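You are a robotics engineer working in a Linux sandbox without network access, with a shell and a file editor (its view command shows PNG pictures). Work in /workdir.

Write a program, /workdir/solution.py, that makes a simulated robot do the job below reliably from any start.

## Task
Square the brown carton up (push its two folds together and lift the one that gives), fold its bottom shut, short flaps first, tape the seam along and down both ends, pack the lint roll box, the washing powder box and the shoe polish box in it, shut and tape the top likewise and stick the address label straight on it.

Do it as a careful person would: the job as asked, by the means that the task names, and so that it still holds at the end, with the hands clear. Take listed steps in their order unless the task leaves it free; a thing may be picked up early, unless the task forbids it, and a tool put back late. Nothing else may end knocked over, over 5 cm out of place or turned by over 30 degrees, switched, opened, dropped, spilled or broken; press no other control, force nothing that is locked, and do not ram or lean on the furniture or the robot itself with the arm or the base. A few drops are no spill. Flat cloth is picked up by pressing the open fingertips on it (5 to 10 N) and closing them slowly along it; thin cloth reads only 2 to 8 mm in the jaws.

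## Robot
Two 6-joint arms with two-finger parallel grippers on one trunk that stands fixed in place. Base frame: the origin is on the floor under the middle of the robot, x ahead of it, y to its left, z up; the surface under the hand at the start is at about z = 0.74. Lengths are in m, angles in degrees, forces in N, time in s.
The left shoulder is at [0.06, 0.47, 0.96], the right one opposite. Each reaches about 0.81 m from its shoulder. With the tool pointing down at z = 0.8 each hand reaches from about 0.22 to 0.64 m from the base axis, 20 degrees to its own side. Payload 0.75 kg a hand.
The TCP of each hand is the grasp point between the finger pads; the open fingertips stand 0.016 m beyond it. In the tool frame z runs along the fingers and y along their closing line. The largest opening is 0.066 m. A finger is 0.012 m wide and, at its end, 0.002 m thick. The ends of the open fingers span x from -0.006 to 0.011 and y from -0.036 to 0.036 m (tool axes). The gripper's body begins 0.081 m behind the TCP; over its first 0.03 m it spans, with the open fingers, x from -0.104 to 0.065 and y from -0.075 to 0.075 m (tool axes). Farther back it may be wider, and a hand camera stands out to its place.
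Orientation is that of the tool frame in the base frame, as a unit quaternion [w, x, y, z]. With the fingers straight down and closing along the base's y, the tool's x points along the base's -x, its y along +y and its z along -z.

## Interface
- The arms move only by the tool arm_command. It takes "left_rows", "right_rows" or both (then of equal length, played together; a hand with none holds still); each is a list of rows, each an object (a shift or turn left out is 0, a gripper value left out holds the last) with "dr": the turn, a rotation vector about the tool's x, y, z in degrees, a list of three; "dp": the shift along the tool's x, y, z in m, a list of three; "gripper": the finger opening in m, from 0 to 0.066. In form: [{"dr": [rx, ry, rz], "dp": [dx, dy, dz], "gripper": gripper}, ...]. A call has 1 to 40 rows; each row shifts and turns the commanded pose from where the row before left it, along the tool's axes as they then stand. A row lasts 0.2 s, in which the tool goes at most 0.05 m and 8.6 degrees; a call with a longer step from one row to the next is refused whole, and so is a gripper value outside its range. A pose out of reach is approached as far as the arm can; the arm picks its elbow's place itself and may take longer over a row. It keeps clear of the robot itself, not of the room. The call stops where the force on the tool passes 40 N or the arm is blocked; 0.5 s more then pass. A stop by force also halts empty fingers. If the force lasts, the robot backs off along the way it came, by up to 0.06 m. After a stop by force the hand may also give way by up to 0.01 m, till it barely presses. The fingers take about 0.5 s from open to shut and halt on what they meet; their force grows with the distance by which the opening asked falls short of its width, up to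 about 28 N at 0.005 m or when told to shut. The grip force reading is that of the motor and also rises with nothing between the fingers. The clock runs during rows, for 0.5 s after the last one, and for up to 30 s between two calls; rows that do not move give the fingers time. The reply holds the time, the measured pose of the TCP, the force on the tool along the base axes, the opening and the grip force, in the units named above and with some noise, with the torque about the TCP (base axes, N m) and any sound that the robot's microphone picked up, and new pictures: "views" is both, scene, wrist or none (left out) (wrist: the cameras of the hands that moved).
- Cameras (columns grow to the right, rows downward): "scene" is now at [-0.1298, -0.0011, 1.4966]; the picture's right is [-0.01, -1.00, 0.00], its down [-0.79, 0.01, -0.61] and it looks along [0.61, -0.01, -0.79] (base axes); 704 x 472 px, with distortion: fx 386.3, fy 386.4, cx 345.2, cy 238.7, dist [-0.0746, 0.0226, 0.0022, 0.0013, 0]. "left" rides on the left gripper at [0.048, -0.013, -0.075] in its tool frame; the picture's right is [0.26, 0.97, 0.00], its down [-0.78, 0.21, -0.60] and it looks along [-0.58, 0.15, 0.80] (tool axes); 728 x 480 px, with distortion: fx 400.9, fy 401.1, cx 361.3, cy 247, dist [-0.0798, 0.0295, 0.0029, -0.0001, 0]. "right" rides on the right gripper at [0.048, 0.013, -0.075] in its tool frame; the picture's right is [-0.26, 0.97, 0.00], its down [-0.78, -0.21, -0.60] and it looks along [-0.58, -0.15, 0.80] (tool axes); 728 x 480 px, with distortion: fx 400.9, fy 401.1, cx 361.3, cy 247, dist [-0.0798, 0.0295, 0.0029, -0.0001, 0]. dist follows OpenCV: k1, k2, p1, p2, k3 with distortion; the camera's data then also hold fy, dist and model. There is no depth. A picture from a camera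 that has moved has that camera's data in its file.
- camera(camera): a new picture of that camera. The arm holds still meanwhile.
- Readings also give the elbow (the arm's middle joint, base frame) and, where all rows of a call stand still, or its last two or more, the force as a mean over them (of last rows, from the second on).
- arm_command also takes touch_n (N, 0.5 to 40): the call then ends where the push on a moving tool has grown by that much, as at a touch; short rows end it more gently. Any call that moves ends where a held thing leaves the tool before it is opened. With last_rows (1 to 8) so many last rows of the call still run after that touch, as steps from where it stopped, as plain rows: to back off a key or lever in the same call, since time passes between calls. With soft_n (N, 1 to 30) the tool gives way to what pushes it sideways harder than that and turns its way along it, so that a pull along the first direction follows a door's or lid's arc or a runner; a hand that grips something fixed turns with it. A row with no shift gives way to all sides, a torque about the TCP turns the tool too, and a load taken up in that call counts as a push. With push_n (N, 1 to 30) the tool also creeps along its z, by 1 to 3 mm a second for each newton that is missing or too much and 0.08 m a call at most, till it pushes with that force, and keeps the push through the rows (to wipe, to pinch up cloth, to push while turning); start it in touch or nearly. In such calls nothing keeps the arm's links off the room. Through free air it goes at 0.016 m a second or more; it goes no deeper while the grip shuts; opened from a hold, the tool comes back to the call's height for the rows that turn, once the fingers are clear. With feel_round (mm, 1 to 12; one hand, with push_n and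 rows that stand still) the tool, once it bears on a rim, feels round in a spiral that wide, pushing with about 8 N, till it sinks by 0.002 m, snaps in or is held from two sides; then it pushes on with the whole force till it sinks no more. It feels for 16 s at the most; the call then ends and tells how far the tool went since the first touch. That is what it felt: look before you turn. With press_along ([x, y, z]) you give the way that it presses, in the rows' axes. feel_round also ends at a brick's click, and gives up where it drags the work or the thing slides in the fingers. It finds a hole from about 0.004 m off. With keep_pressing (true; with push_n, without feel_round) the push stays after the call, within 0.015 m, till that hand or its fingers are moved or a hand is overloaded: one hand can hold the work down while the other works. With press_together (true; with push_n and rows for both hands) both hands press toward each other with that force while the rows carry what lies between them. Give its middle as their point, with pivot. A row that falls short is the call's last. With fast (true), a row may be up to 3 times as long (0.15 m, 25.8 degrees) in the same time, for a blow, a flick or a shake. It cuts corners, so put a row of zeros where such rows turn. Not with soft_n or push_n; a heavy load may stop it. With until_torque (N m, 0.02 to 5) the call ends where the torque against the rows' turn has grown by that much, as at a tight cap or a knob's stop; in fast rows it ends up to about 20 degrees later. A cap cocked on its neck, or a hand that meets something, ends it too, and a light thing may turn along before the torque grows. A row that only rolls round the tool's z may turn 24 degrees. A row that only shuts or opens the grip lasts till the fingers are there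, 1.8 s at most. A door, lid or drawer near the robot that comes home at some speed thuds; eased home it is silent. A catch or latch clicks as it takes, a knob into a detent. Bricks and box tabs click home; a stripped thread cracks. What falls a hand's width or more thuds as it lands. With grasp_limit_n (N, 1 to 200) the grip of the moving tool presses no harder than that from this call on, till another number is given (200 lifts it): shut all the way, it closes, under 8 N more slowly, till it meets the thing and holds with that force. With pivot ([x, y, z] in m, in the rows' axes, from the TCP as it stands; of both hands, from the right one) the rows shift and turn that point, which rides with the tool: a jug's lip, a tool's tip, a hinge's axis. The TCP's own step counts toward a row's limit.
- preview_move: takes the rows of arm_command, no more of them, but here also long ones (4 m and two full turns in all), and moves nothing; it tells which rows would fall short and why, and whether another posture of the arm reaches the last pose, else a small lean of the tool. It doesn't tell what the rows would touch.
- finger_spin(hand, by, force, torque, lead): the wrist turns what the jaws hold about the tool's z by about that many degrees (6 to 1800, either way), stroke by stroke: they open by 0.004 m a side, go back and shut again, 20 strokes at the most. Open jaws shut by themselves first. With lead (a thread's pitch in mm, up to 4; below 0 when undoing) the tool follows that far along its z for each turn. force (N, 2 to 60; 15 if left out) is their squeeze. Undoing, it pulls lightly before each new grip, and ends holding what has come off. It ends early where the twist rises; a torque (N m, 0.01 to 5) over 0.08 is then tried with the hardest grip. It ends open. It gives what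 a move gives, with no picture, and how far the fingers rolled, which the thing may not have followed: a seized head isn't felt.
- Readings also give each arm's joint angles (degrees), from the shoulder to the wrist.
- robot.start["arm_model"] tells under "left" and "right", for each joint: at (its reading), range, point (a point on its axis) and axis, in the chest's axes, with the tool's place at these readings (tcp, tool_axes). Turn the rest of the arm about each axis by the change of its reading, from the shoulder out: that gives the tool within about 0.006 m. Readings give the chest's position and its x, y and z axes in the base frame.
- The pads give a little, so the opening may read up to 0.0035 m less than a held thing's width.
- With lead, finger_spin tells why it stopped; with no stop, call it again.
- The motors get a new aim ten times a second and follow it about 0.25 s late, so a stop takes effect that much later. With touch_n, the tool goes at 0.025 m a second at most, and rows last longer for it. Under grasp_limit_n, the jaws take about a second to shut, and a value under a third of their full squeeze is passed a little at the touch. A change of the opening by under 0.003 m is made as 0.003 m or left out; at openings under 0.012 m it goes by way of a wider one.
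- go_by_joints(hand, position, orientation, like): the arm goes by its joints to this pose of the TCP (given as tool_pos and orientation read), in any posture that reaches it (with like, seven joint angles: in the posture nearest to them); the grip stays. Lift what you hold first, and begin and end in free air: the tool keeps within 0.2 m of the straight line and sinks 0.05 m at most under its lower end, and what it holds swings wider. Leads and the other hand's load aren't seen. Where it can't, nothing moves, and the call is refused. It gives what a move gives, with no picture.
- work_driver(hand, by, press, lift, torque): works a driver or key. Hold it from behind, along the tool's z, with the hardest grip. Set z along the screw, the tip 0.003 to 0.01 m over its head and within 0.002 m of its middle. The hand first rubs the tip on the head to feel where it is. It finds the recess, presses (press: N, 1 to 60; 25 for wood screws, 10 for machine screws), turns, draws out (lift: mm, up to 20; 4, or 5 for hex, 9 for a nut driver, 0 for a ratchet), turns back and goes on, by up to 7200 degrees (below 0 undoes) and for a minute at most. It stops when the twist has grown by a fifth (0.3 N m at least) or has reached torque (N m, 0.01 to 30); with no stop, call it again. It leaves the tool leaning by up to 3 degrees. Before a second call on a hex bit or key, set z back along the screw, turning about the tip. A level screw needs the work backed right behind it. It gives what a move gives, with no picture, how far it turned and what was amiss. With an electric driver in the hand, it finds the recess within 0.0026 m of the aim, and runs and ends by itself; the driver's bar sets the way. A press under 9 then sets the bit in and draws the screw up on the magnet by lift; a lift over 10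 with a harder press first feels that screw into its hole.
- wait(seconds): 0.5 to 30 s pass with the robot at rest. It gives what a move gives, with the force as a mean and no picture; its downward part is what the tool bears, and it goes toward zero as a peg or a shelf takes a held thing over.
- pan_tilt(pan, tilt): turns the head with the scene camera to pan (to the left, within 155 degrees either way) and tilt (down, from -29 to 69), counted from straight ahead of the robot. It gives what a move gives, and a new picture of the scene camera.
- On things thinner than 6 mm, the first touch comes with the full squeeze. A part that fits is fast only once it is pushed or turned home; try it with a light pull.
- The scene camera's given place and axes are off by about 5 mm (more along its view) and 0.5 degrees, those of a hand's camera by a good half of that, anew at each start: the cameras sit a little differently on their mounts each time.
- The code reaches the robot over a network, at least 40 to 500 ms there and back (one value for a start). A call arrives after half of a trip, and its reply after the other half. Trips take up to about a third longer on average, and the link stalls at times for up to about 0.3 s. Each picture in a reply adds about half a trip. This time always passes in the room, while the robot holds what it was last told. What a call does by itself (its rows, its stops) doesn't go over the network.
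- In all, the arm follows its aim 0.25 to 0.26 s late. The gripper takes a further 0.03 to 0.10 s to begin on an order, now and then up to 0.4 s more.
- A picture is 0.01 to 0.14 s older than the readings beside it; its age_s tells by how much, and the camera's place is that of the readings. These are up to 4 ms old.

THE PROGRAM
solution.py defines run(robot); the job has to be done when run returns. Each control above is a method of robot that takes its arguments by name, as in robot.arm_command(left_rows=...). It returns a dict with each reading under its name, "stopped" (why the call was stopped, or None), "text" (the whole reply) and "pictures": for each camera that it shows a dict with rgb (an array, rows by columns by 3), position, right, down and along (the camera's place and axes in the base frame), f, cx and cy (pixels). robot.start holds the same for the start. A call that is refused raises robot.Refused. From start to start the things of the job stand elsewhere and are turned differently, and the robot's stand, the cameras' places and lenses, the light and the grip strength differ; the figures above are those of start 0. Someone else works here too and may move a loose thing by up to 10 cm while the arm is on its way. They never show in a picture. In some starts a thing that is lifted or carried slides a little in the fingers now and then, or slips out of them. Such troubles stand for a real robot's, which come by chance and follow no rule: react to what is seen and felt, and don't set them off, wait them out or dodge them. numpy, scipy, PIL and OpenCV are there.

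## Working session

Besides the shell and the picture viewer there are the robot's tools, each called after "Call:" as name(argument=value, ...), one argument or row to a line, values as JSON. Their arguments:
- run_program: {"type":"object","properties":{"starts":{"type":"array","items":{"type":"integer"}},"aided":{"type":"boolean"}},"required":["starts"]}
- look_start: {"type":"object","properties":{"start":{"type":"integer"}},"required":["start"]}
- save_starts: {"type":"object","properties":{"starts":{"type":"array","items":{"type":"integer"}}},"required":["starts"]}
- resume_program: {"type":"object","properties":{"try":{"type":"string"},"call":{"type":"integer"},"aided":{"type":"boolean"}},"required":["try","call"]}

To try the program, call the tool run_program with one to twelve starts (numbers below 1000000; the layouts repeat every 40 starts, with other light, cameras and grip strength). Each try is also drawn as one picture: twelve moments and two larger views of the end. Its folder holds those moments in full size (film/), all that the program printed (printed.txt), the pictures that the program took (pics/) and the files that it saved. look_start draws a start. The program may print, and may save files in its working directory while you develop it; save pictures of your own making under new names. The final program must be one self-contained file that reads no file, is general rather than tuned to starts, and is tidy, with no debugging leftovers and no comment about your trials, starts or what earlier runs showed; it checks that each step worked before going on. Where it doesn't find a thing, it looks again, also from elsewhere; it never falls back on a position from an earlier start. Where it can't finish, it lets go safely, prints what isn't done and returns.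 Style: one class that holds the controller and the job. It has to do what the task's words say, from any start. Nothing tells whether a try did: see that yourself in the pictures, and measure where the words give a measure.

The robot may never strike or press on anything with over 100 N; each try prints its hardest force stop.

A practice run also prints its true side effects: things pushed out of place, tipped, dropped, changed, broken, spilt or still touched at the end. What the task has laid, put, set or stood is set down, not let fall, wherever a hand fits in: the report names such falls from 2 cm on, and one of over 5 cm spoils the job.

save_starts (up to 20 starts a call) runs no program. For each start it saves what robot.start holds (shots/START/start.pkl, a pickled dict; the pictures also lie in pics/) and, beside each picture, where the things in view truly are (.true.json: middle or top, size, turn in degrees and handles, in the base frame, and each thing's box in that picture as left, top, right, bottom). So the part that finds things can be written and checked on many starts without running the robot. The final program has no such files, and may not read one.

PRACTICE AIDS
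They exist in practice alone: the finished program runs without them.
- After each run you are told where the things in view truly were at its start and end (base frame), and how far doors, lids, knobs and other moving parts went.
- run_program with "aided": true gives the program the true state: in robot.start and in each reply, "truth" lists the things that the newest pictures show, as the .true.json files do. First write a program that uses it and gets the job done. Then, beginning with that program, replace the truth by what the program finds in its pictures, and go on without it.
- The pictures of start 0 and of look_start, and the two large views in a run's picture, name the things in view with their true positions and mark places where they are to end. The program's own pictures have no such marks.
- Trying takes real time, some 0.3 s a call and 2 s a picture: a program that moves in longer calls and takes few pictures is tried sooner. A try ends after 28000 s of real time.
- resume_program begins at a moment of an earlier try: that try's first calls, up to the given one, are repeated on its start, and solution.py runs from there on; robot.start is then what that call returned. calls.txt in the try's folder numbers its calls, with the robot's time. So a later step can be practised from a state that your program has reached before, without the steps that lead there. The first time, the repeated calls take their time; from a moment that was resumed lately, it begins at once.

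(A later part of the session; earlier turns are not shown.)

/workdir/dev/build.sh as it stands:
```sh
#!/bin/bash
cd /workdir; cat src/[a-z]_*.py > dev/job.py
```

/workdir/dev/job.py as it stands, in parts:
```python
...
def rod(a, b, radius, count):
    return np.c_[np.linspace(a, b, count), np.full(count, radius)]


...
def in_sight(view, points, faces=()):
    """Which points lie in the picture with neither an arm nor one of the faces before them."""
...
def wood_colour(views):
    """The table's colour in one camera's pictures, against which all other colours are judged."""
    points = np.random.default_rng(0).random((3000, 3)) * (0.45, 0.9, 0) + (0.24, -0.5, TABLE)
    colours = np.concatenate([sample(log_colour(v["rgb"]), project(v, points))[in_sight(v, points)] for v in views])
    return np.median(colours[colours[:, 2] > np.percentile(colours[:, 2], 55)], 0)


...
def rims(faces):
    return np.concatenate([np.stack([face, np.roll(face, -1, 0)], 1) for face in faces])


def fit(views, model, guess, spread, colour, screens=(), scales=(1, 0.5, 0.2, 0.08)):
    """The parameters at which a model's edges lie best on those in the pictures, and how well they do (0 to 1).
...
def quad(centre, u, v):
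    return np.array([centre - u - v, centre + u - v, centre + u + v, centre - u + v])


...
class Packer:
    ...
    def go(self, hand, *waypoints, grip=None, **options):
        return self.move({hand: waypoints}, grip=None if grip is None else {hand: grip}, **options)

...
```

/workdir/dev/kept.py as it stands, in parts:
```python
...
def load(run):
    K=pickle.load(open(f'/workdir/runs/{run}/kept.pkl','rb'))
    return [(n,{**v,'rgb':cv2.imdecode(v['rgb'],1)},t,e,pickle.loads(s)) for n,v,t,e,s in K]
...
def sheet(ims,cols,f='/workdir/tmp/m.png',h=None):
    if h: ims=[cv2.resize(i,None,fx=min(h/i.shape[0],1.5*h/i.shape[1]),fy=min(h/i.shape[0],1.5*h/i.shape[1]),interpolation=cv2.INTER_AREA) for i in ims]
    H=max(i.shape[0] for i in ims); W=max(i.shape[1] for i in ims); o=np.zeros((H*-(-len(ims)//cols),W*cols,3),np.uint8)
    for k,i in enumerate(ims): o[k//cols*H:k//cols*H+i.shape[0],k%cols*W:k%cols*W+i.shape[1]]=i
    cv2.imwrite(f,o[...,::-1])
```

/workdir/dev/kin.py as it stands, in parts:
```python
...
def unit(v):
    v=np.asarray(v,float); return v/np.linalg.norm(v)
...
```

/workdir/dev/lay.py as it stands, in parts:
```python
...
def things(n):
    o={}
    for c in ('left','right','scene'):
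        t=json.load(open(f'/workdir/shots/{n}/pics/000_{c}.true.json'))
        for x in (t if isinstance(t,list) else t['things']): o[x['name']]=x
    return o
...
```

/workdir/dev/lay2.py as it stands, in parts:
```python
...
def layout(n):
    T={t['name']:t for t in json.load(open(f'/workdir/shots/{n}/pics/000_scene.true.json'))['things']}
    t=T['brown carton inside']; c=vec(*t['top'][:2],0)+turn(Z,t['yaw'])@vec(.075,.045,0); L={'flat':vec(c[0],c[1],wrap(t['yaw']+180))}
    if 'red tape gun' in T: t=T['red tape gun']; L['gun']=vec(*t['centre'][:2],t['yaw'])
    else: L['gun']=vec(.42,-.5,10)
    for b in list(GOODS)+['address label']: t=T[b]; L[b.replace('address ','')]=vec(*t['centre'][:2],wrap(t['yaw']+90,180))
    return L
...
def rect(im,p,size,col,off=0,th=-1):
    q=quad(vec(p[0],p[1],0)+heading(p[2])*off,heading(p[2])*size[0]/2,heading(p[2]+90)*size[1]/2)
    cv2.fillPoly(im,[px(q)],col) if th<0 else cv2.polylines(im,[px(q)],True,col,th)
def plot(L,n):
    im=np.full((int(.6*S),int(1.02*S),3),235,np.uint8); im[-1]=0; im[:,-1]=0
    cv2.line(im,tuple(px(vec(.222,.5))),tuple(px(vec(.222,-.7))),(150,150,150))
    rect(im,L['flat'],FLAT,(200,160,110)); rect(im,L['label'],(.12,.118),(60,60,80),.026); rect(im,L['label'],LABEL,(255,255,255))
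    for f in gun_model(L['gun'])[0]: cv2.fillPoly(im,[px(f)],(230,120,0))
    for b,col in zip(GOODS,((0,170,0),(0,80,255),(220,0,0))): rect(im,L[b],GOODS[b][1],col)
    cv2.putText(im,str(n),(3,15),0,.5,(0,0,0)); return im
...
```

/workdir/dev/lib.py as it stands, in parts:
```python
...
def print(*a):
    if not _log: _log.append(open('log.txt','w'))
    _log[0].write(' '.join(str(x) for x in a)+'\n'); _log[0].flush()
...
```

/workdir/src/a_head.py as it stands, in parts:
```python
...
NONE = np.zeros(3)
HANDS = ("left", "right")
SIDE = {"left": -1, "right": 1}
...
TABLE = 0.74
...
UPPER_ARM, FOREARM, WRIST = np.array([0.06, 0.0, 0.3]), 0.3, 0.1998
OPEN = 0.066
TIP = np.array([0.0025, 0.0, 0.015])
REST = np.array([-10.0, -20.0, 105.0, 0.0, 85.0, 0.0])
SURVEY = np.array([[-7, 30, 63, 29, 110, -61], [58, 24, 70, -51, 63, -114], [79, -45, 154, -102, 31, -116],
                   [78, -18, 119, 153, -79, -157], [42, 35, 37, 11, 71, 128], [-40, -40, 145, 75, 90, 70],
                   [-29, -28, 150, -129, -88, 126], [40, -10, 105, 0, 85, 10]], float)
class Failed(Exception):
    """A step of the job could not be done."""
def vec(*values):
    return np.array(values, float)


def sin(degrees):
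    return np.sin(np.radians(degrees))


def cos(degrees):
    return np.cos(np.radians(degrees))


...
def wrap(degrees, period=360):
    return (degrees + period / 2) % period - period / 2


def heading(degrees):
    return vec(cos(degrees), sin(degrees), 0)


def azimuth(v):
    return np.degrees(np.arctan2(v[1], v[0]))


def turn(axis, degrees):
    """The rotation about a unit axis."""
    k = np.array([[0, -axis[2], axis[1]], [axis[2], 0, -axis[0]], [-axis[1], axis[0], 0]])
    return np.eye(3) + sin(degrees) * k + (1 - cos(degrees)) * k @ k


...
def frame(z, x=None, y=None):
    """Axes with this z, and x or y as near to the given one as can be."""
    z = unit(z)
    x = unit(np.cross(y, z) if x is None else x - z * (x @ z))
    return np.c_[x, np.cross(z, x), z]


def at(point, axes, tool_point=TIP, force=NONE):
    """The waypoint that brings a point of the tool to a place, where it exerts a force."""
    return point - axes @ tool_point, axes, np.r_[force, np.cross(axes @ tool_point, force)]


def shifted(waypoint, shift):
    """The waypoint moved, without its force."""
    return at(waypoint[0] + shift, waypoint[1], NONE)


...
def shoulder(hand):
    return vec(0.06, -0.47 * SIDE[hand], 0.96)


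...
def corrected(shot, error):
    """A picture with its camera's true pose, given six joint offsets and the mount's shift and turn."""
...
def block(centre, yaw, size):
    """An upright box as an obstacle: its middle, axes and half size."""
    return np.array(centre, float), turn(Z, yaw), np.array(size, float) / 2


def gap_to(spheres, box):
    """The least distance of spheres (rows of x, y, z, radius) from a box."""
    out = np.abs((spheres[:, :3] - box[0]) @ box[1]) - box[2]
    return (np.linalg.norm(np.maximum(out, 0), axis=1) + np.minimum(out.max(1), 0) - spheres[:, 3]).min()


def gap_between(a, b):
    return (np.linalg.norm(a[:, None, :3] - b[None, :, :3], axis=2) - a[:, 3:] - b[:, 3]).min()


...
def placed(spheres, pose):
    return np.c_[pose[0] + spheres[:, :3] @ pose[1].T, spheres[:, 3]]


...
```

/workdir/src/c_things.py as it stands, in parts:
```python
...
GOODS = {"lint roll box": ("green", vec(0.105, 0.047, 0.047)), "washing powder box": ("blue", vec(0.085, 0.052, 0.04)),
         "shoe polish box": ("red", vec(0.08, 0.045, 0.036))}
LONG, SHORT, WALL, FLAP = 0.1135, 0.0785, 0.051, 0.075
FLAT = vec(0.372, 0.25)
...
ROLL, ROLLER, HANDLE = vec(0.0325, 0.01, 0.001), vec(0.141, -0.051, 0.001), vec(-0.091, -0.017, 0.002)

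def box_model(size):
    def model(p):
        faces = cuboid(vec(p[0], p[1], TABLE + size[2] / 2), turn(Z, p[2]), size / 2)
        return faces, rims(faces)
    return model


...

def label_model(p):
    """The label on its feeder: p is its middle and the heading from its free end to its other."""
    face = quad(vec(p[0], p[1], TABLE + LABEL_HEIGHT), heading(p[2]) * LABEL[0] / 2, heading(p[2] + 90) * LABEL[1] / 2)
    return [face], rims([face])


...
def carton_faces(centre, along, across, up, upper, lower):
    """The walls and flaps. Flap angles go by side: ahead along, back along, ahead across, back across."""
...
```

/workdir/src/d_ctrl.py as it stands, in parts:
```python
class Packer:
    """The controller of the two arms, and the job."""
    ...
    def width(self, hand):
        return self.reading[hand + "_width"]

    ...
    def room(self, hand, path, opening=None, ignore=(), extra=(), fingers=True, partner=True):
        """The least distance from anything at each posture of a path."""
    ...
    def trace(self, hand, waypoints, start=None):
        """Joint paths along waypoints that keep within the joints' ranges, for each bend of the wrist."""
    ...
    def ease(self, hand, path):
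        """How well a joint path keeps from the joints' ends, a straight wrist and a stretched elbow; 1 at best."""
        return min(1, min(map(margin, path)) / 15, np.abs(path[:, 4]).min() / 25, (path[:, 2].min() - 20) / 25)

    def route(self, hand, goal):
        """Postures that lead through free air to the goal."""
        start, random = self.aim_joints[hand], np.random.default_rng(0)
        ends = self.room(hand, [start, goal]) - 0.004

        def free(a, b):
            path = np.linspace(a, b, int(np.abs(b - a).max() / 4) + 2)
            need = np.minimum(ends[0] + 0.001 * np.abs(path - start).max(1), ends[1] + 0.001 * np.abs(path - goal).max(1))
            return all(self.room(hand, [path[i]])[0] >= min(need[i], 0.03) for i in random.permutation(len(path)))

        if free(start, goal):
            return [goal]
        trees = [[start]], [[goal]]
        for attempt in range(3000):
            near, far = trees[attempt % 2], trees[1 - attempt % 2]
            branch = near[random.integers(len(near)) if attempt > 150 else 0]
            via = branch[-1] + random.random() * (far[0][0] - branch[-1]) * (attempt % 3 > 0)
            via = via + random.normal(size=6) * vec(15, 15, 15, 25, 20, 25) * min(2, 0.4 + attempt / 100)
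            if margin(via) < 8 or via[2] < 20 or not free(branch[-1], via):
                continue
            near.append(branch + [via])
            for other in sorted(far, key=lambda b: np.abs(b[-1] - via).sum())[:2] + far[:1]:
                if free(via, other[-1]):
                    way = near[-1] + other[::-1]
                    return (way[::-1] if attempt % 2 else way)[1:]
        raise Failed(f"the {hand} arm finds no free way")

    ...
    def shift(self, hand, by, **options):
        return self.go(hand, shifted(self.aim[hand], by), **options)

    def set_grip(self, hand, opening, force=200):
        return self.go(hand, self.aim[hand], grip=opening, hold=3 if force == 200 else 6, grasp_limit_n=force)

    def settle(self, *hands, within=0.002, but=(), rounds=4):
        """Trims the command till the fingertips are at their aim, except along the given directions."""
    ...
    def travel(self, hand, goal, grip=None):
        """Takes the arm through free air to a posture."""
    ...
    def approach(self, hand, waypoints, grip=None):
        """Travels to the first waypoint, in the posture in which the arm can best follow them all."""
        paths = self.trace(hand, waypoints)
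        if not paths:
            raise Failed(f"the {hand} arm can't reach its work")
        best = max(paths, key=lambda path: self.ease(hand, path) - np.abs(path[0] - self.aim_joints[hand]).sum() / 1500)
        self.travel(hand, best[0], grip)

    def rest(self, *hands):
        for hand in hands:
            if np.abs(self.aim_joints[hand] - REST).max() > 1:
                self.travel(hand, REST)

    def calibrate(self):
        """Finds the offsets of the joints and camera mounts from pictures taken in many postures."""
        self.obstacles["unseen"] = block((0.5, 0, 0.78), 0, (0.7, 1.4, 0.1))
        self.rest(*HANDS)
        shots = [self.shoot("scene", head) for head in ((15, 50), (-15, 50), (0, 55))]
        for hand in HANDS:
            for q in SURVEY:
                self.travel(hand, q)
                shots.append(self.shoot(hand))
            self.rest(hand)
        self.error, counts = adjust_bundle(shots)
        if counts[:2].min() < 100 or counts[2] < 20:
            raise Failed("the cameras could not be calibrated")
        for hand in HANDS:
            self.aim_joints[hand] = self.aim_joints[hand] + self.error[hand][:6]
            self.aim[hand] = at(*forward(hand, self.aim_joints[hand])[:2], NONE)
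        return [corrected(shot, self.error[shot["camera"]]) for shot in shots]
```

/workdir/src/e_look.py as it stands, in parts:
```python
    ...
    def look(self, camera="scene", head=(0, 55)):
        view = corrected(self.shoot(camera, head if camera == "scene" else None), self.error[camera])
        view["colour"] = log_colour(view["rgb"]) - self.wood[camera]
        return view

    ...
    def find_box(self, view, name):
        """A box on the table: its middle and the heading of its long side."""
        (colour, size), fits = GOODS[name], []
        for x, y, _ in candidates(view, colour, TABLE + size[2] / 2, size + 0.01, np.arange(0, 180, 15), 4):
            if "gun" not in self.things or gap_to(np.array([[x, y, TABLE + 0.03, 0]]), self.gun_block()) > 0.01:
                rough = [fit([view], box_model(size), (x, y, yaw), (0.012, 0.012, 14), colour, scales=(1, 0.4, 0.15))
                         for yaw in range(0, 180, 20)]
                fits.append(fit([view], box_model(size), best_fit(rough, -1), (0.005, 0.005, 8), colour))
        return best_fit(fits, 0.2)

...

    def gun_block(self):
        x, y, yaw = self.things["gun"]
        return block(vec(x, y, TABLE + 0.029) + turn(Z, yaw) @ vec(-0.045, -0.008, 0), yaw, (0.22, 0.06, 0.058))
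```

```bash
cd /workdir; python3 - <<'E'
s=open('src/a_head.py').read()
s=s.replace("OPEN = 0.066\n","OPEN = 0.066\nDOWN = np.diag([-1.0, 1.0, -1.0])\n")
s=s.replace('''def gap_between(a, b):''','''def footprint(box):
    """Points round the sides of an upright box, as spheres 5 mm over the table."""
    corners = box[0] + np.array([(-1, -1, 0), (1, -1, 0), (1, 1, 0), (-1, 1, 0)]) * box[2] @ box[1].T
    ring = np.linspace(corners, np.roll(corners, -1, 0), 8, endpoint=False).reshape(-1, 3)
    return np.c_[ring[:, :2], np.full((len(ring), 2), (TABLE + 0.005, 0))]


def clearance(things, zones):
    """The least distance over the table between small blocks and larger ones."""
    points = np.concatenate([footprint(thing) for thing in things])
    return min((gap_to(points, zone) for zone in zones), default=1.0)


def gap_between(a, b):''')
s=s.replace('''def gap_to(spheres''','''def on_table(place, size, offset=(0, 0)):
    """A block on the table; place is x, y and heading, and the offset goes along and across that heading."""
    return block(vec(*place[:2], TABLE + size[2] / 2) + turn(Z, place[2]) @ vec(*offset[:2], 0), place[2], size)


def gap_to(spheres''')
open('src/a_head.py','w').write(s)
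s=open('src/c_things.py').read()
s=s.replace('''

def box_model''','''SHAPES = {"gun": (((0.13, 0.024, 0.044), HANDLE), ((0.106, 0.06, 0.06), ROLL), ((0.06, 0.106, 0.06), ROLL),
                  ((0.085, 0.085, 0.06), ROLL), ((0.08, 0.06, 0.056), (0.115, -0.035))),
          "label": (((0.145, 0.12, 0.076), (0.0145, 0)),), "flat": (((*FLAT, 0.011), NONE),),
          **{name: ((size, NONE),) for name, (_, size) in GOODS.items()}}

# Where both arms reach the carton best: x, y and the heading of its seam, for shutting it and for packing it.
SHUTTING, PACKING = vec(0.39, -0.125, 137), vec(0.335, 0.0, 90)


def blocks(name, place):
    return [on_table(place, size, offset) for size, offset in SHAPES[name]]


def box_model''',1)
s=s.replace('''def label_model''','''def tube_model(p):
    """The opened carton on its side: p is the middle of its lower wall, its heading and the angle at its left fold."""
    along, across = heading(p[2]), heading(p[2] - 90)
    long, short = along * 0.112, (Z * sin(p[3]) - along * cos(p[3])) * 0.0765
    centre = vec(p[0], p[1], TABLE + 0.003) + short
    faces = [quad(centre + s * out + across * t, side, across * width) for out, side in ((short, long), (long, short))
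             for s in (-1, 1) for t, width in ((-0.088, 0.037), (0, 0.051), (0.088, 0.037))]
    return faces, rims(faces)


def label_model''')
s+='''

def carton_model(height, lower):
    """The standing carton: p is its middle, heading, skew and the angles of its upper flaps."""
    def model(p):
        faces = carton_faces(vec(p[0], p[1], height), heading(p[2]), heading(p[2] + 90 + p[3]), Z, p[4:], [lower] * 4)
        return faces, rims(faces)
    return model


MODELS = {"gun": (gun_model, "gun"), "label": (label_model, "white"), "flat": (flat_model, "card"),
          **{name: (box_model(size), colour) for name, (colour, size) in GOODS.items()}}
'''
open('src/c_things.py','w').write(s)
s=open('src/d_ctrl.py').read()
s=s.replace('''    def route(self''','''    def workable(self, hand, waypoints, least=0.004, **options):
        return any(self.ease(hand, path) > 0.15 and self.room(hand, path, partner=False, **options).min() > least
                   for path in self.trace(hand, waypoints))

    def route(self''')
s=s.replace('''        return [corrected(shot, self.error[shot["camera"]]) for shot in shots]
''','''        for camera, error in self.error.items():
            self.wood[camera] = wood_colour([corrected(shot, error) for shot in shots if shot["camera"] == camera])
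''')
open('src/d_ctrl.py','w').write(s)
s=open('src/e_look.py').read()
s=s[:s.index('    def gun_block')]
s=s.replace('''if "gun" not in self.things or gap_to(np.array([[x, y, TABLE + 0.03, 0]]), self.gun_block()) > 0.01:''','''if clearance([on_table((x, y, 0), (0.01, 0.01, 0.01))], self.blocks_of("gun")) > 0.005:''')
s+='''    def blocks_of(self, *names):
        return [box for key, box in self.obstacles.items() if key.startswith(names)]

    def note(self, name, place):
        self.things[name] = place
        self.obstacles.update({f"{name} {k}": box for k, box in enumerate(blocks(name, place))})

    def forget(self, name):
        self.obstacles = {key: box for key, box in self.obstacles.items() if not key.startswith(name)}

    def views(self):
        """Pictures of the table, from ever more places."""
        yield self.look()
        self.rest(*HANDS)
        for head in ((0, 55), (20, 48), (-20, 48)):
            yield self.look(head=head)
        for hand in HANDS:
            for q in SURVEY[[7, 4, 1]]:
                self.travel(hand, q)
                yield self.look(hand)
            self.rest(hand)

    def locate(self, *names):
        """Finds things on the table afresh."""
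        missing = list(names)
        for view in self.views():
            for name in list(missing):
                place = self.find_box(view, name) if name in GOODS else getattr(self, "find_" + name)(view)
                if place is not None and in_sight(view, np.concatenate(MODELS[name][0](place)[0])).mean() > 0.6:
                    self.note(name, place)
                    missing.remove(name)
            if not missing:
                return
        raise Failed("not found: " + ", ".join(missing))

    def refine(self, name, *cameras, least=0.2):
        """Measures a thing from close by; false if it is no longer where it was."""
        model, colour = MODELS[name]
        place, quality = fit([self.look(camera) for camera in cameras], model, self.things[name], (0.012, 0.012, 10), colour)
        log("refine", name, place, place - self.things[name], quality)
        if quality > least:
            self.note(name, place)
        return quality > least
'''
open('src/e_look.py','w').write(s)
open('src/f_boxes.py','w').write('''
    # Carrying the boxes

    def holding(self, place, grip, lift=0.0):
        """The waypoint at which a hand with this grip has its box at a place."""
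        axes = turn(Z, place[2])
        return at(vec(*place[:2], TABLE + lift) + axes @ grip[0], axes @ grip[1], NONE)

    def box_grips(self, name, leans):
        """The hands and tool poses (in the box's axes) that can take a box where it lies."""
        size, place, grips = GOODS[name][1], self.things[name], []
        for lean, way in itertools.product(leans, (0, 180)):
            back = np.clip(lean / 45, -1, 1) * 0.015 * (abs(lean) > 20)
            grip = turn(Z, way) @ vec(-back, 0, size[2] - 0.008), turn(Z, way) @ turn(Y, -lean) @ DOWN
            grips += [(hand, grip) for hand in sorted(HANDS, key=lambda hand: SIDE[hand] * place[1]) if self.workable(
                hand, [self.holding(place, grip, 0.06), self.holding(place, grip)], 0.001, opening=OPEN, ignore=[name])]
        return grips

    def plan_carry(self, name, choices, ignore=()):
        """The first of the choices of hand, grip and goal that works, with the least height at which the box gets there."""
        start, size = self.things[name], GOODS[name][1]
        others = [box for key, box in self.obstacles.items() if not key.startswith(name)]
        for hand, grip, goal in choices:
            goal = vec(*goal[:2], start[2] + wrap(goal[2] - start[2]))
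            way = [on_table(place, size) for place in np.linspace(start, goal, 12)]
            lift = 0.015 + max([0] + [box[0][2] + box[2][2] + 0.005 - TABLE for box in others if clearance(way, [box]) < 0.01])
            path = [self.holding(place, grip, z) for place, z in
                    ((start, 0.06), (start, 0), (start, lift), (goal, lift), (goal, 0), (goal, max(lift, 0.06)))]
            if self.trace(hand, path[-2:]) and self.workable(hand, path, 0.001, opening=OPEN, ignore=[name, *ignore]):
                return hand, grip, goal, lift, path
        return None

    def parking(self, name, zones, reach=0.7):
        """Choices that bring a box to a free place outside the zones, the nearest first."""
        start, size = self.things[name], GOODS[name][1]
        grips = self.box_grips(name, (10, 25, -10, 40, -25, 55, -40))
        others = self.blocks_of(*(set(SHAPES) - {name}), "carton")
        spots = [vec(x, y) for x in np.arange(0.29, 0.63, 0.015) for y in np.arange(-0.36, 0.33, 0.02)]
        for spot in sorted(spots, key=lambda spot: np.linalg.norm(spot - start[:2])):
            for hand in HANDS:
                outward = spot - shoulder(hand)[:2]
                yaw = start[2] + wrap(0.5 * azimuth(outward) - start[2], 180)
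                box = [on_table((*spot, yaw), size)]
                if np.linalg.norm(outward) < reach and clearance(box, zones) > 0.012 and clearance(box, others) > 0.032:
                    yield from ((hand, grip, (*spot, yaw)) for owner, grip in grips if owner == hand)
''')
open('src/g_square.py','w').write('''
    # Squaring the carton up

    def at_folds(self, place, gap=0.0, lift=0.0):
        """Waypoints with a fingertip of each hand beside a fold of the flat carton."""
        along, middle = heading(place[2]), vec(*place[:2], TABLE + lift)
        return {hand: at(middle - SIDE[hand] * along * (FLAT[0] / 2 + gap),
                         frame(SIDE[hand] * along * sin(lean) - Z * cos(lean), y=along), FOLD_TIP[hand])
                for hand, lean in (("left", 40), ("right", 20))}

    def squaring_zones(self, place):
        """The parts of the table that are needed to bring the flat carton to a place, square it there and stand it up."""
        tube = place + 0.075 * heading(place[2])
        return ([blocks("flat", via)[0] for via in np.linspace(self.things["flat"], place, 5)[1:]],
                [on_table(place, (0.42, 0.26, 0.1), (0.02, 0)), on_table(place, (0.06, 0.06, 0.1), (-0.2, 0))]
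                + [on_table(via, (0.25, 0.2, 0.1)) for via in np.linspace(tube, SHUTTING, 4)],
                [on_table(place, (0.16, 0.1, 0.1), (0.26, 0)), on_table(SHUTTING, (0.38, 0.2, 0.1))])

    def squaring_place(self):
        """The place to square the carton at: clear of the gun and the feeder, and of as many boxes as can be."""
        start, fixed, choices = self.things["flat"], self.blocks_of("gun", "label"), []
        for place in itertools.product(np.arange(0.35, 0.45, 0.015), np.arange(-0.2, 0.05, 0.015), range(80, 126, 5)):
            place = vec(*place)
            slide, work, hands = self.squaring_zones(place)
            tight = min(clearance(fixed, work), clearance(self.blocks_of("label"), [on_table(place, (0.1, 0.26, 0.1), (0.22, 0))]))
            if (tight > 0.005 and footprint(slide[-1])[:, 0].min() > 0.195
                    and clearance(fixed, slide) > min(0.01, clearance(fixed, blocks("flat", start)) - 0.001)):
                in_the_way = sum(clearance(self.blocks_of(name), slide + work + hands) < 0.002 for name in GOODS)
                choices.append((in_the_way + max(0, 1.5 - tight / 0.015) + abs(place[2] - 105) / 100
                                + np.linalg.norm(place[:2] - start[:2]), tuple(place)))
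        for _, place in sorted(choices):
            if all(self.workable(hand, [shifted(low, 0.08 * Z), low], 0.008, ignore=["flat", *GOODS], opening=OPEN * (hand == "right"))
                   for hand, low in self.at_folds(place, 0.012, 0.015).items()):
                return vec(*place)
        raise Failed("there is no room to square the carton")
''')
s=open('src/a_head.py').read()
s=s.replace("REST = ","FOLD_TIP = {\"left\": np.array([0.0025, -0.002, 0.016]), \"right\": np.array([0.0025, -0.033, 0.016])}\nREST = ",1)
open('src/a_head.py','w').write(s)
E
dev/build.sh; cat > dev/plan40.py <<'E'
from lay2 import *
import time
job.log=print
ims=[]
class R: start=pickle.load(open('/workdir/shots/0/start.pkl','rb'))
for n in range(40):
    t=time.time(); L=layout(n); k=Packer(R)
    for a,p in L.items(): k.note(a,p)
    im=plot(L,n)
    try:
        p=k.squaring_place(); Zs=sum(k.squaring_zones(p),[]); rect(im,p,FLAT,(0,0,0),th=2); rect(im,SHUTTING,(.227,.157),(0,0,0),th=1)
        for b,col in zip(GOODS,((0,170,0),(0,80,255),(220,0,0))):
            if not k.box_grips(b,(10,25,-10,40,-25,55,-40)): print(n,b,'no grip',L[b])
            elif clearance(k.blocks_of(b),Zs)<.002:
                r=k.plan_carry(b,k.parking(b,Zs))
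                if r: k.note(b,r[2]); rect(im,r[2],GOODS[b][1],col,th=2)
                else: print(n,b,'no parking')
    except Failed as e: print(n,e)
    if time.time()-t>15: print(n,'t',time.time()-t)
    ims.append(im)
sheet(ims,6)
E
cd dev; time python3 plan40.py
```

```text
0 lint roll box no grip [ 0.595  0.079 48.   ]
0 washing powder box no grip [  0.629  -0.098 -80.   ]
1 there is no room to square the carton
2 there is no room to square the carton
3 there is no room to square the carton
4 there is no room to square the carton
6 lint roll box no grip [ 0.599  0.055 59.   ]
7 washing powder box no parking
8 there is no room to square the carton
10 there is no room to square the carton
11 lint roll box no grip [ 0.61   0.091 44.   ]
13 lint roll box no grip [  0.593   0.09  -83.   ]
14 lint roll box no grip [  0.613   0.039 -80.   ]
19 there is no room to square the carton
20 there is no room to square the carton
22 there is no room to square the carton
24 there is no room to square the carton
25 shoe polish box no grip [ 0.599  0.044 61.   ]
26 there is no room to square the carton
27 lint roll box no grip [  0.619  -0.052 -78.   ]
28 washing powder box no grip [  0.56   -0.057 -80.   ]
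29 washing powder box no grip [  0.605   0.027 -71.   ]
30 there is no room to square the carton
32 there is no room to square the carton
34 washing powder box no grip [  0.566  -0.092 -50.   ]
35 washing powder box no grip [  0.599  -0.039 -80.   ]
real	0m52.680s
user	0m52.433s
sys	0m0.184s
```

View /workdir/tmp/m.png

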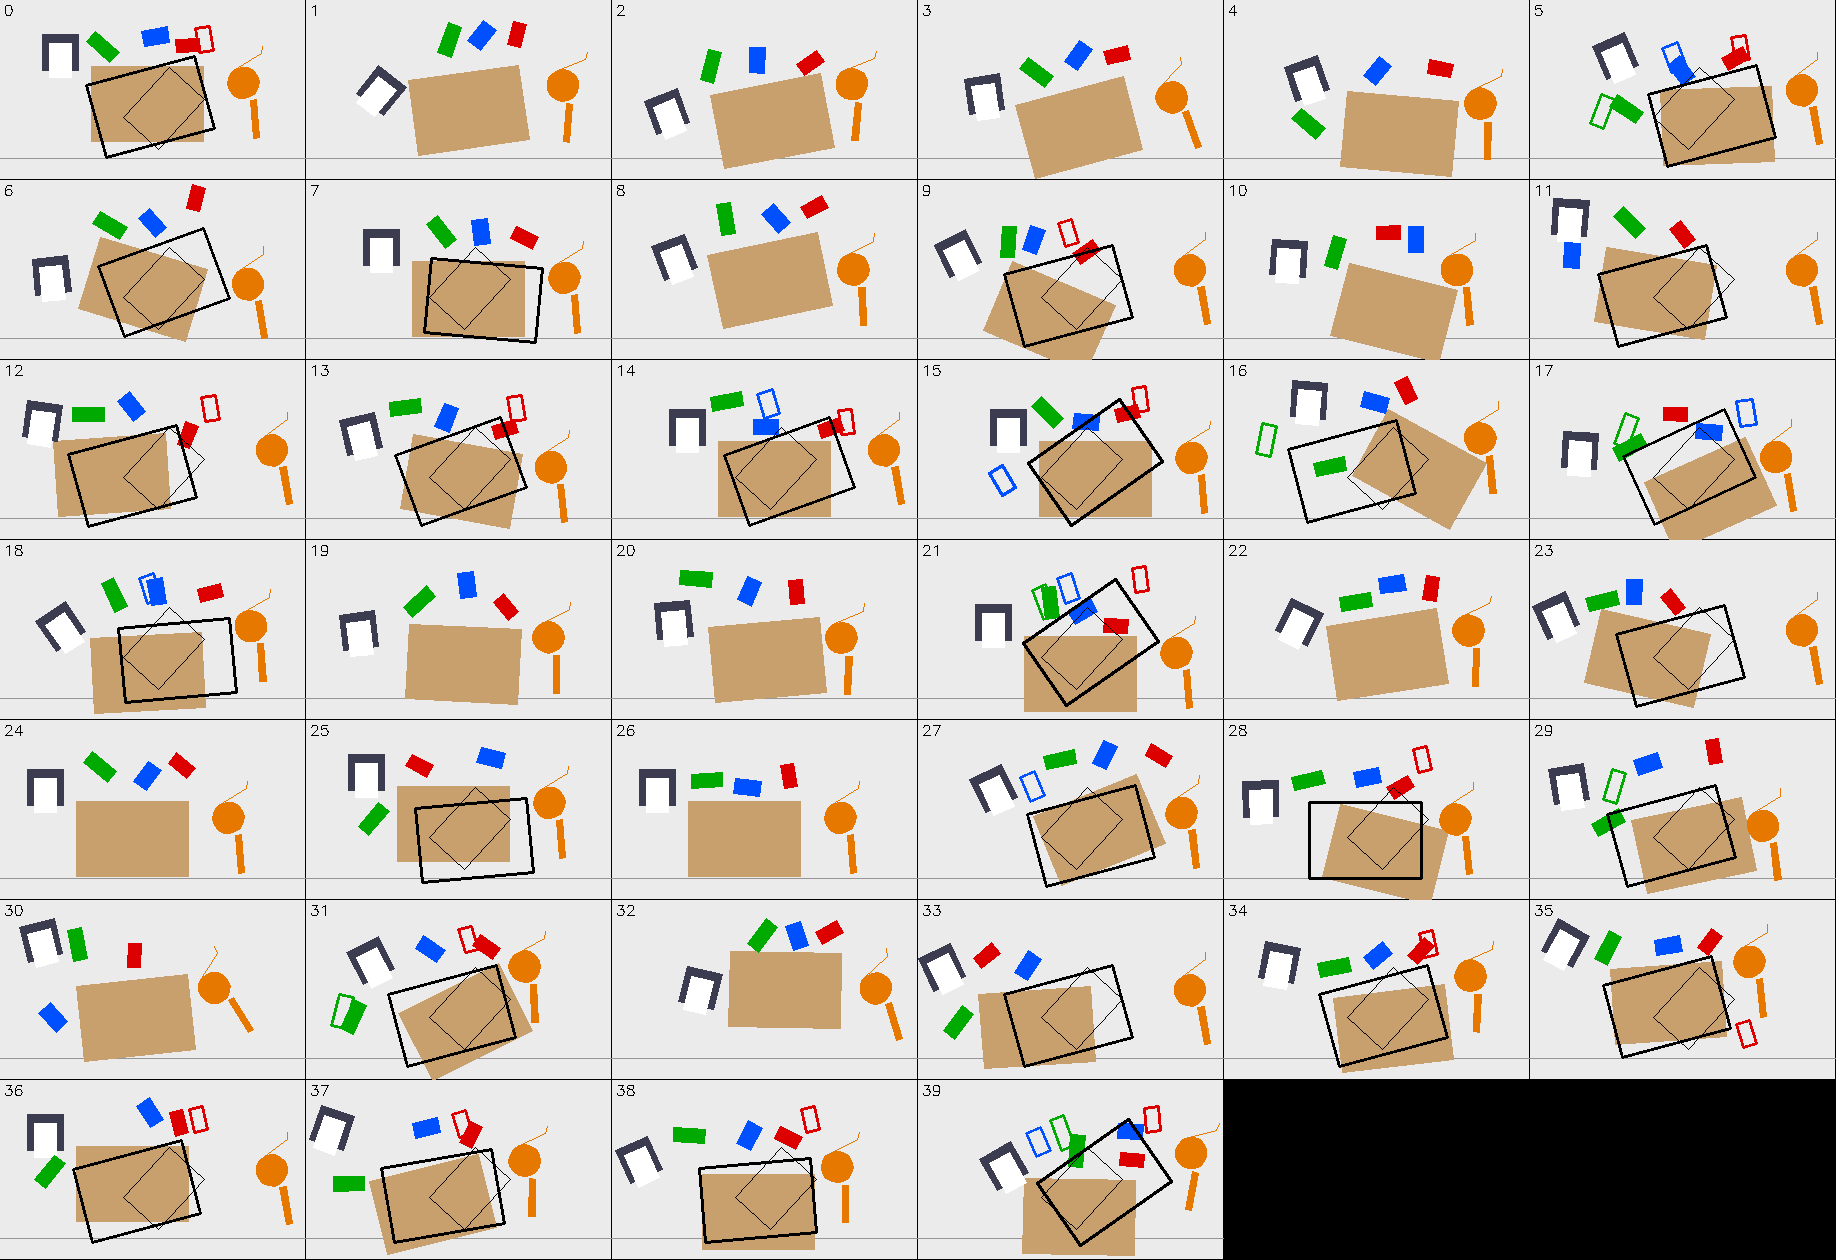

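```bash
cd /workdir; python3 - <<'E'
s=open('src/c_things.py').read()
s=s.replace("SHUTTING, PACKING = vec(0.39, -0.125, 137), vec(0.335, 0.0, 90)","SHUTTING, PACKING = np.linspace((0.39, -0.14, 136), (0.385, -0.08, 141.5), 7), vec(0.335, 0.0, 90)")
open('src/c_things.py','w').write(s)
s=open('src/f_boxes.py').read()
s=s.replace('''    # Carrying the boxes
''','''    # Sliding and carrying things

    def plan_slide(self, name, goal):
        """A hand and its waypoints that slide a thing to a goal with two fingertips pressed on its top."""
        start, top = self.things[name], TABLE + SHAPES[name][0][0][2]
        force = -Z * (4 if name in GOODS else 8)
        for leans, way, hand in itertools.product(((0, 0), (20, 20), (40, 10), (40, 40), (55, 20)), (90, -90), HANDS):
            ends = [(vec(*place[:2], top) + 0.008 * heading(place[2] + way), turn(Z, place[2] + way) @ turn(Y, -lean) @ DOWN)
                    for place, lean in zip((start, goal), leans)]
            path = [shifted(at(*ends[0]), 0.04 * Z), at(*ends[0], force=force), at(*ends[1], force=force),
                    shifted(at(*ends[1]), 0.04 * Z)]
            if self.workable(hand, path, opening=0.05, ignore=[name]):
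                return hand, path
        return None

    def slide(self, name, goal):
        plan = self.plan_slide(name, goal)
        if plan is None:
            raise Failed(f"the {name} is out of reach")
        hand, (above, first, last, clear) = plan
        before = self.things[name]
        self.approach(hand, plan[1], 0.05 if name in GOODS else OPEN)
        if self.refine(name, hand, "scene") and np.linalg.norm(self.things[name][:2] - before[:2]) < 0.008:
            self.settle(hand)
            self.go(hand, shifted(first, NONE), first, step=0.01, hold=1)
            self.go(hand, last, step=0.006, angle=2, hold=1)
            self.settle(hand, but=[Z], within=0.004)
            self.go(hand, shifted(last, NONE), clear, step=0.01)
        self.rest(hand)
        self.locate(name)
''')
s=s.replace("def box_grips(self, name, leans):","def box_grips(self, name, place, leans=(10, 25, -10, 40, -25, 55, -40)):").replace("size, place, grips = GOODS[name][1], self.things[name], []","size, grips = GOODS[name][1], []").replace("self.box_grips(name, (10, 25, -10, 40, -25, 55, -40))","self.box_grips(name, start)")
s+='''
    def nearer_place(self, name):
        """Where a box that no hand can grip may be slid, so that one can."""
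        start, size = self.things[name], GOODS[name][1]
        others = self.blocks_of(*(set(SHAPES) - {name}), "carton")
        least = min(0.012, clearance(self.blocks_of(name), others) - 0.002)
        for distance, way, twist in itertools.product((0.04, 0.07, 0.1, 0.14), range(90, 271, 15), (0, 25, -25)):
            change = distance * heading(way) + twist * Z
            if (clearance([on_table(start + change * share, size) for share in np.linspace(0.2, 1, 5)], others) > least
                    and all(self.box_grips(name, start + change * share) for share in (1, 0.7))
                    and self.plan_slide(name, start + change)):
                return start + change
        return None

    def take_box(self, name, hand, grip, path):
        """Grips a box and lifts it a little; false if it is no longer there."""
        size = GOODS[name][1]
        self.approach(hand, path, OPEN)
        if not self.refine(name, hand):
            return False
        low = self.holding(self.things[name], grip)
        self.go(hand, shifted(low, 0.04 * Z))
        self.settle(hand, within=0.0015)
        if self.go(hand, low, step=0.01):
            self.settle(hand)
            self.set_grip(hand, 0, 10)
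        if abs(self.width(hand) - size[1] + 0.001) > 0.005:
            self.let_go(hand)
            return False
        self.forget(name)
        body = rod(vec(size[1] - size[0], 0, size[2]) / 2, vec(size[0] - size[1], 0, size[2]) / 2, size[1] / 2, 3)
        self.held[hand], self.payload[hand] = placed(body, (-grip[1].T @ grip[0], grip[1].T)), (1.0, NONE)
        return True

    def let_go(self, hand, opening=OPEN, away=0.06 * Z):
        self.held[hand], self.payload[hand] = np.zeros((0, 4)), (0.0, NONE)
        self.set_grip(hand, opening)
        self.shift(hand, away)

    def move_box(self, name, zones, reach=0.7):
        """Sets a box down outside the zones, or first slides it to where it can be gripped."""
        plan = self.plan_carry(name, self.parking(name, zones, reach))
        if plan is None:
            goal = self.nearer_place(name)
            if goal is None:
                raise Failed(f"the {name} can't be moved")
            return self.slide(name, goal)
        hand, grip, goal, lift, path = plan
        if self.take_box(name, hand, grip, path):
            if self.go(hand, shifted(self.aim[hand], lift * Z), path[3], shifted(path[4], 0.01 * Z), step=0.015, angle=5):
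                self.go(hand, path[4], step=0.005)
            self.let_go(hand)
            self.note(name, goal)
        self.rest(hand)
        self.locate(name)

    def clear(self, zones):
        """Takes the boxes out of the zones."""
        for _ in range(8):
            in_the_way = [name for name in GOODS if name in self.things and clearance(self.blocks_of(name), zones) < 0.002]
            if not in_the_way:
                return
            self.move_box(min(in_the_way, key=lambda name: self.things[name][1]), zones)
        raise Failed("the boxes can't be cleared away")
'''
open('src/f_boxes.py','w').write(s)
open('src/g_square.py','w').write('''
    # Squaring the carton up

    def shutting_place(self):
        room = [clearance(self.blocks_of("gun", "label"), [on_table(place, (2 * LONG, 2 * SHORT, 0.1)),
                                                           on_table(place, (0.36, 0.07, 0.1))]) for place in SHUTTING]
        return SHUTTING[np.minimum(room, 0.035).argmax()]

    def at_folds(self, place, gap=0.0, lift=0.0, angle=0.0, push=0.0):
        """Waypoints with a fingertip at each fold of the carton, which opens by an angle round its flat place."""
        along, fold = heading(place[2]), 0.15 * (Z * sin(angle) + heading(place[2]) * (1 - cos(angle)))
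        middle = vec(*place[:2], TABLE + lift) - along * 0.085 * (angle / 90)**2
        thrust = push * unit(FLAT[0] * along - fold)
        return {hand: at(middle - SIDE[hand] * along * (FLAT[0] / 2 + gap) + rise,
                         frame(SIDE[hand] * along * sin(lean) - Z * cos(lean), y=along), FOLD_TIP[hand], SIDE[hand] * thrust)
                for hand, lean, rise in (("left", 8 + 0.36 * angle, 0.0001 * angle * Z), ("right", 20, fold))}

    def squaring_zones(self, place):
        """The parts of the table that are needed to bring the flat carton to a place, square it there and stand it up."""
        shutting = self.shutting_place()
        return ([blocks("flat", via)[0] for via in np.linspace(self.things["flat"], place, 5)[1:]]
                + [on_table(place, (0.45, 0.06, 0.1)), on_table((place + shutting) / 2, (0.24, 0.2, 0.1))])

    def squaring_place(self):
        """The place to square the carton at: clear of the gun and the feeder, and of as many boxes as can be."""
        start, fixed, choices = self.things["flat"], self.blocks_of("gun", "label"), []
        least = min(0.008, clearance(fixed, blocks("flat", start)) - 0.001)
        grid = itertools.product(np.arange(0.34, 0.43, 0.02), np.arange(-0.18, 0.03, 0.015), range(78, 126, 6))
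        for place in [start, *np.array(list(grid))]:
            zones = self.squaring_zones(place)
            if place[0] > 0.335 and footprint(zones[3])[:, 0].min() > 0.19 and clearance(fixed, zones) > least:
                in_the_way = sum(clearance(self.blocks_of(name), zones) < 0.002 for name in GOODS)
                choices.append((in_the_way + max(0, 2 - clearance(fixed, zones[3:]) / 0.01) + abs(place[2] - 100) / 100
                                + abs(place[1] + 0.08) * 3 + 0.4 * (place is not start), tuple(place)))
        for _, place in sorted(choices):
            stages = [self.at_folds(place, 0.012, 0.012, angle) for angle in (0, 45, 90)]
            if all(self.workable(hand, [stage[hand] for stage in stages], ignore=["flat", *GOODS], opening=OPEN * (hand == "right"))
                   for hand in HANDS):
                return vec(*place)
        raise Failed("there is no room to square the carton")
''')
E
dev/build.sh; cat > dev/plan40.py <<'E'
from lay2 import *
import time
job.log=print
ims=[]
class R: start=pickle.load(open('/workdir/shots/0/start.pkl','rb'))
COL=dict(zip(GOODS,((0,170,0),(0,80,255),(220,0,0))))
for n in range(40):
    t=time.time(); L=layout(n); k=Packer(R)
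    for a,p in L.items(): k.note(a,p)
    im=plot(L,n)
    def mv(b,Zs,reach=.7):
        r=k.plan_carry(b,k.parking(b,Zs,reach)); g=r[2] if r else k.nearer_place(b)
        if g is None: raise Failed(b+' stuck')
        k.note(b,g); rect(im,g,GOODS[b][1],COL[b],th=2 if r else 1)
    k.move_box=mv
    try:
        p=k.squaring_place(); S_=k.shutting_place(); Zs=k.squaring_zones(p)+[on_table(S_,(.26,.19,.1)),on_table(S_,(.38,.08,.1))]; rect(im,p,FLAT,(0,0,0),th=2); rect(im,S_,(.227,.157),(0,0,0),th=1)
        if not k.plan_slide('flat',p): print(n,'no slide')
        k.clear(Zs)
    except Failed as e: print(n,e)
    if time.time()-t>15: print(n,'t',time.time()-t)
    ims.append(im)
sheet(ims,6)
E
cd dev; time python3 plan40.py
```

```text
10 there is no room to square the carton
real	1m14.455s
user	1m14.382s
sys	0m0.120s
```

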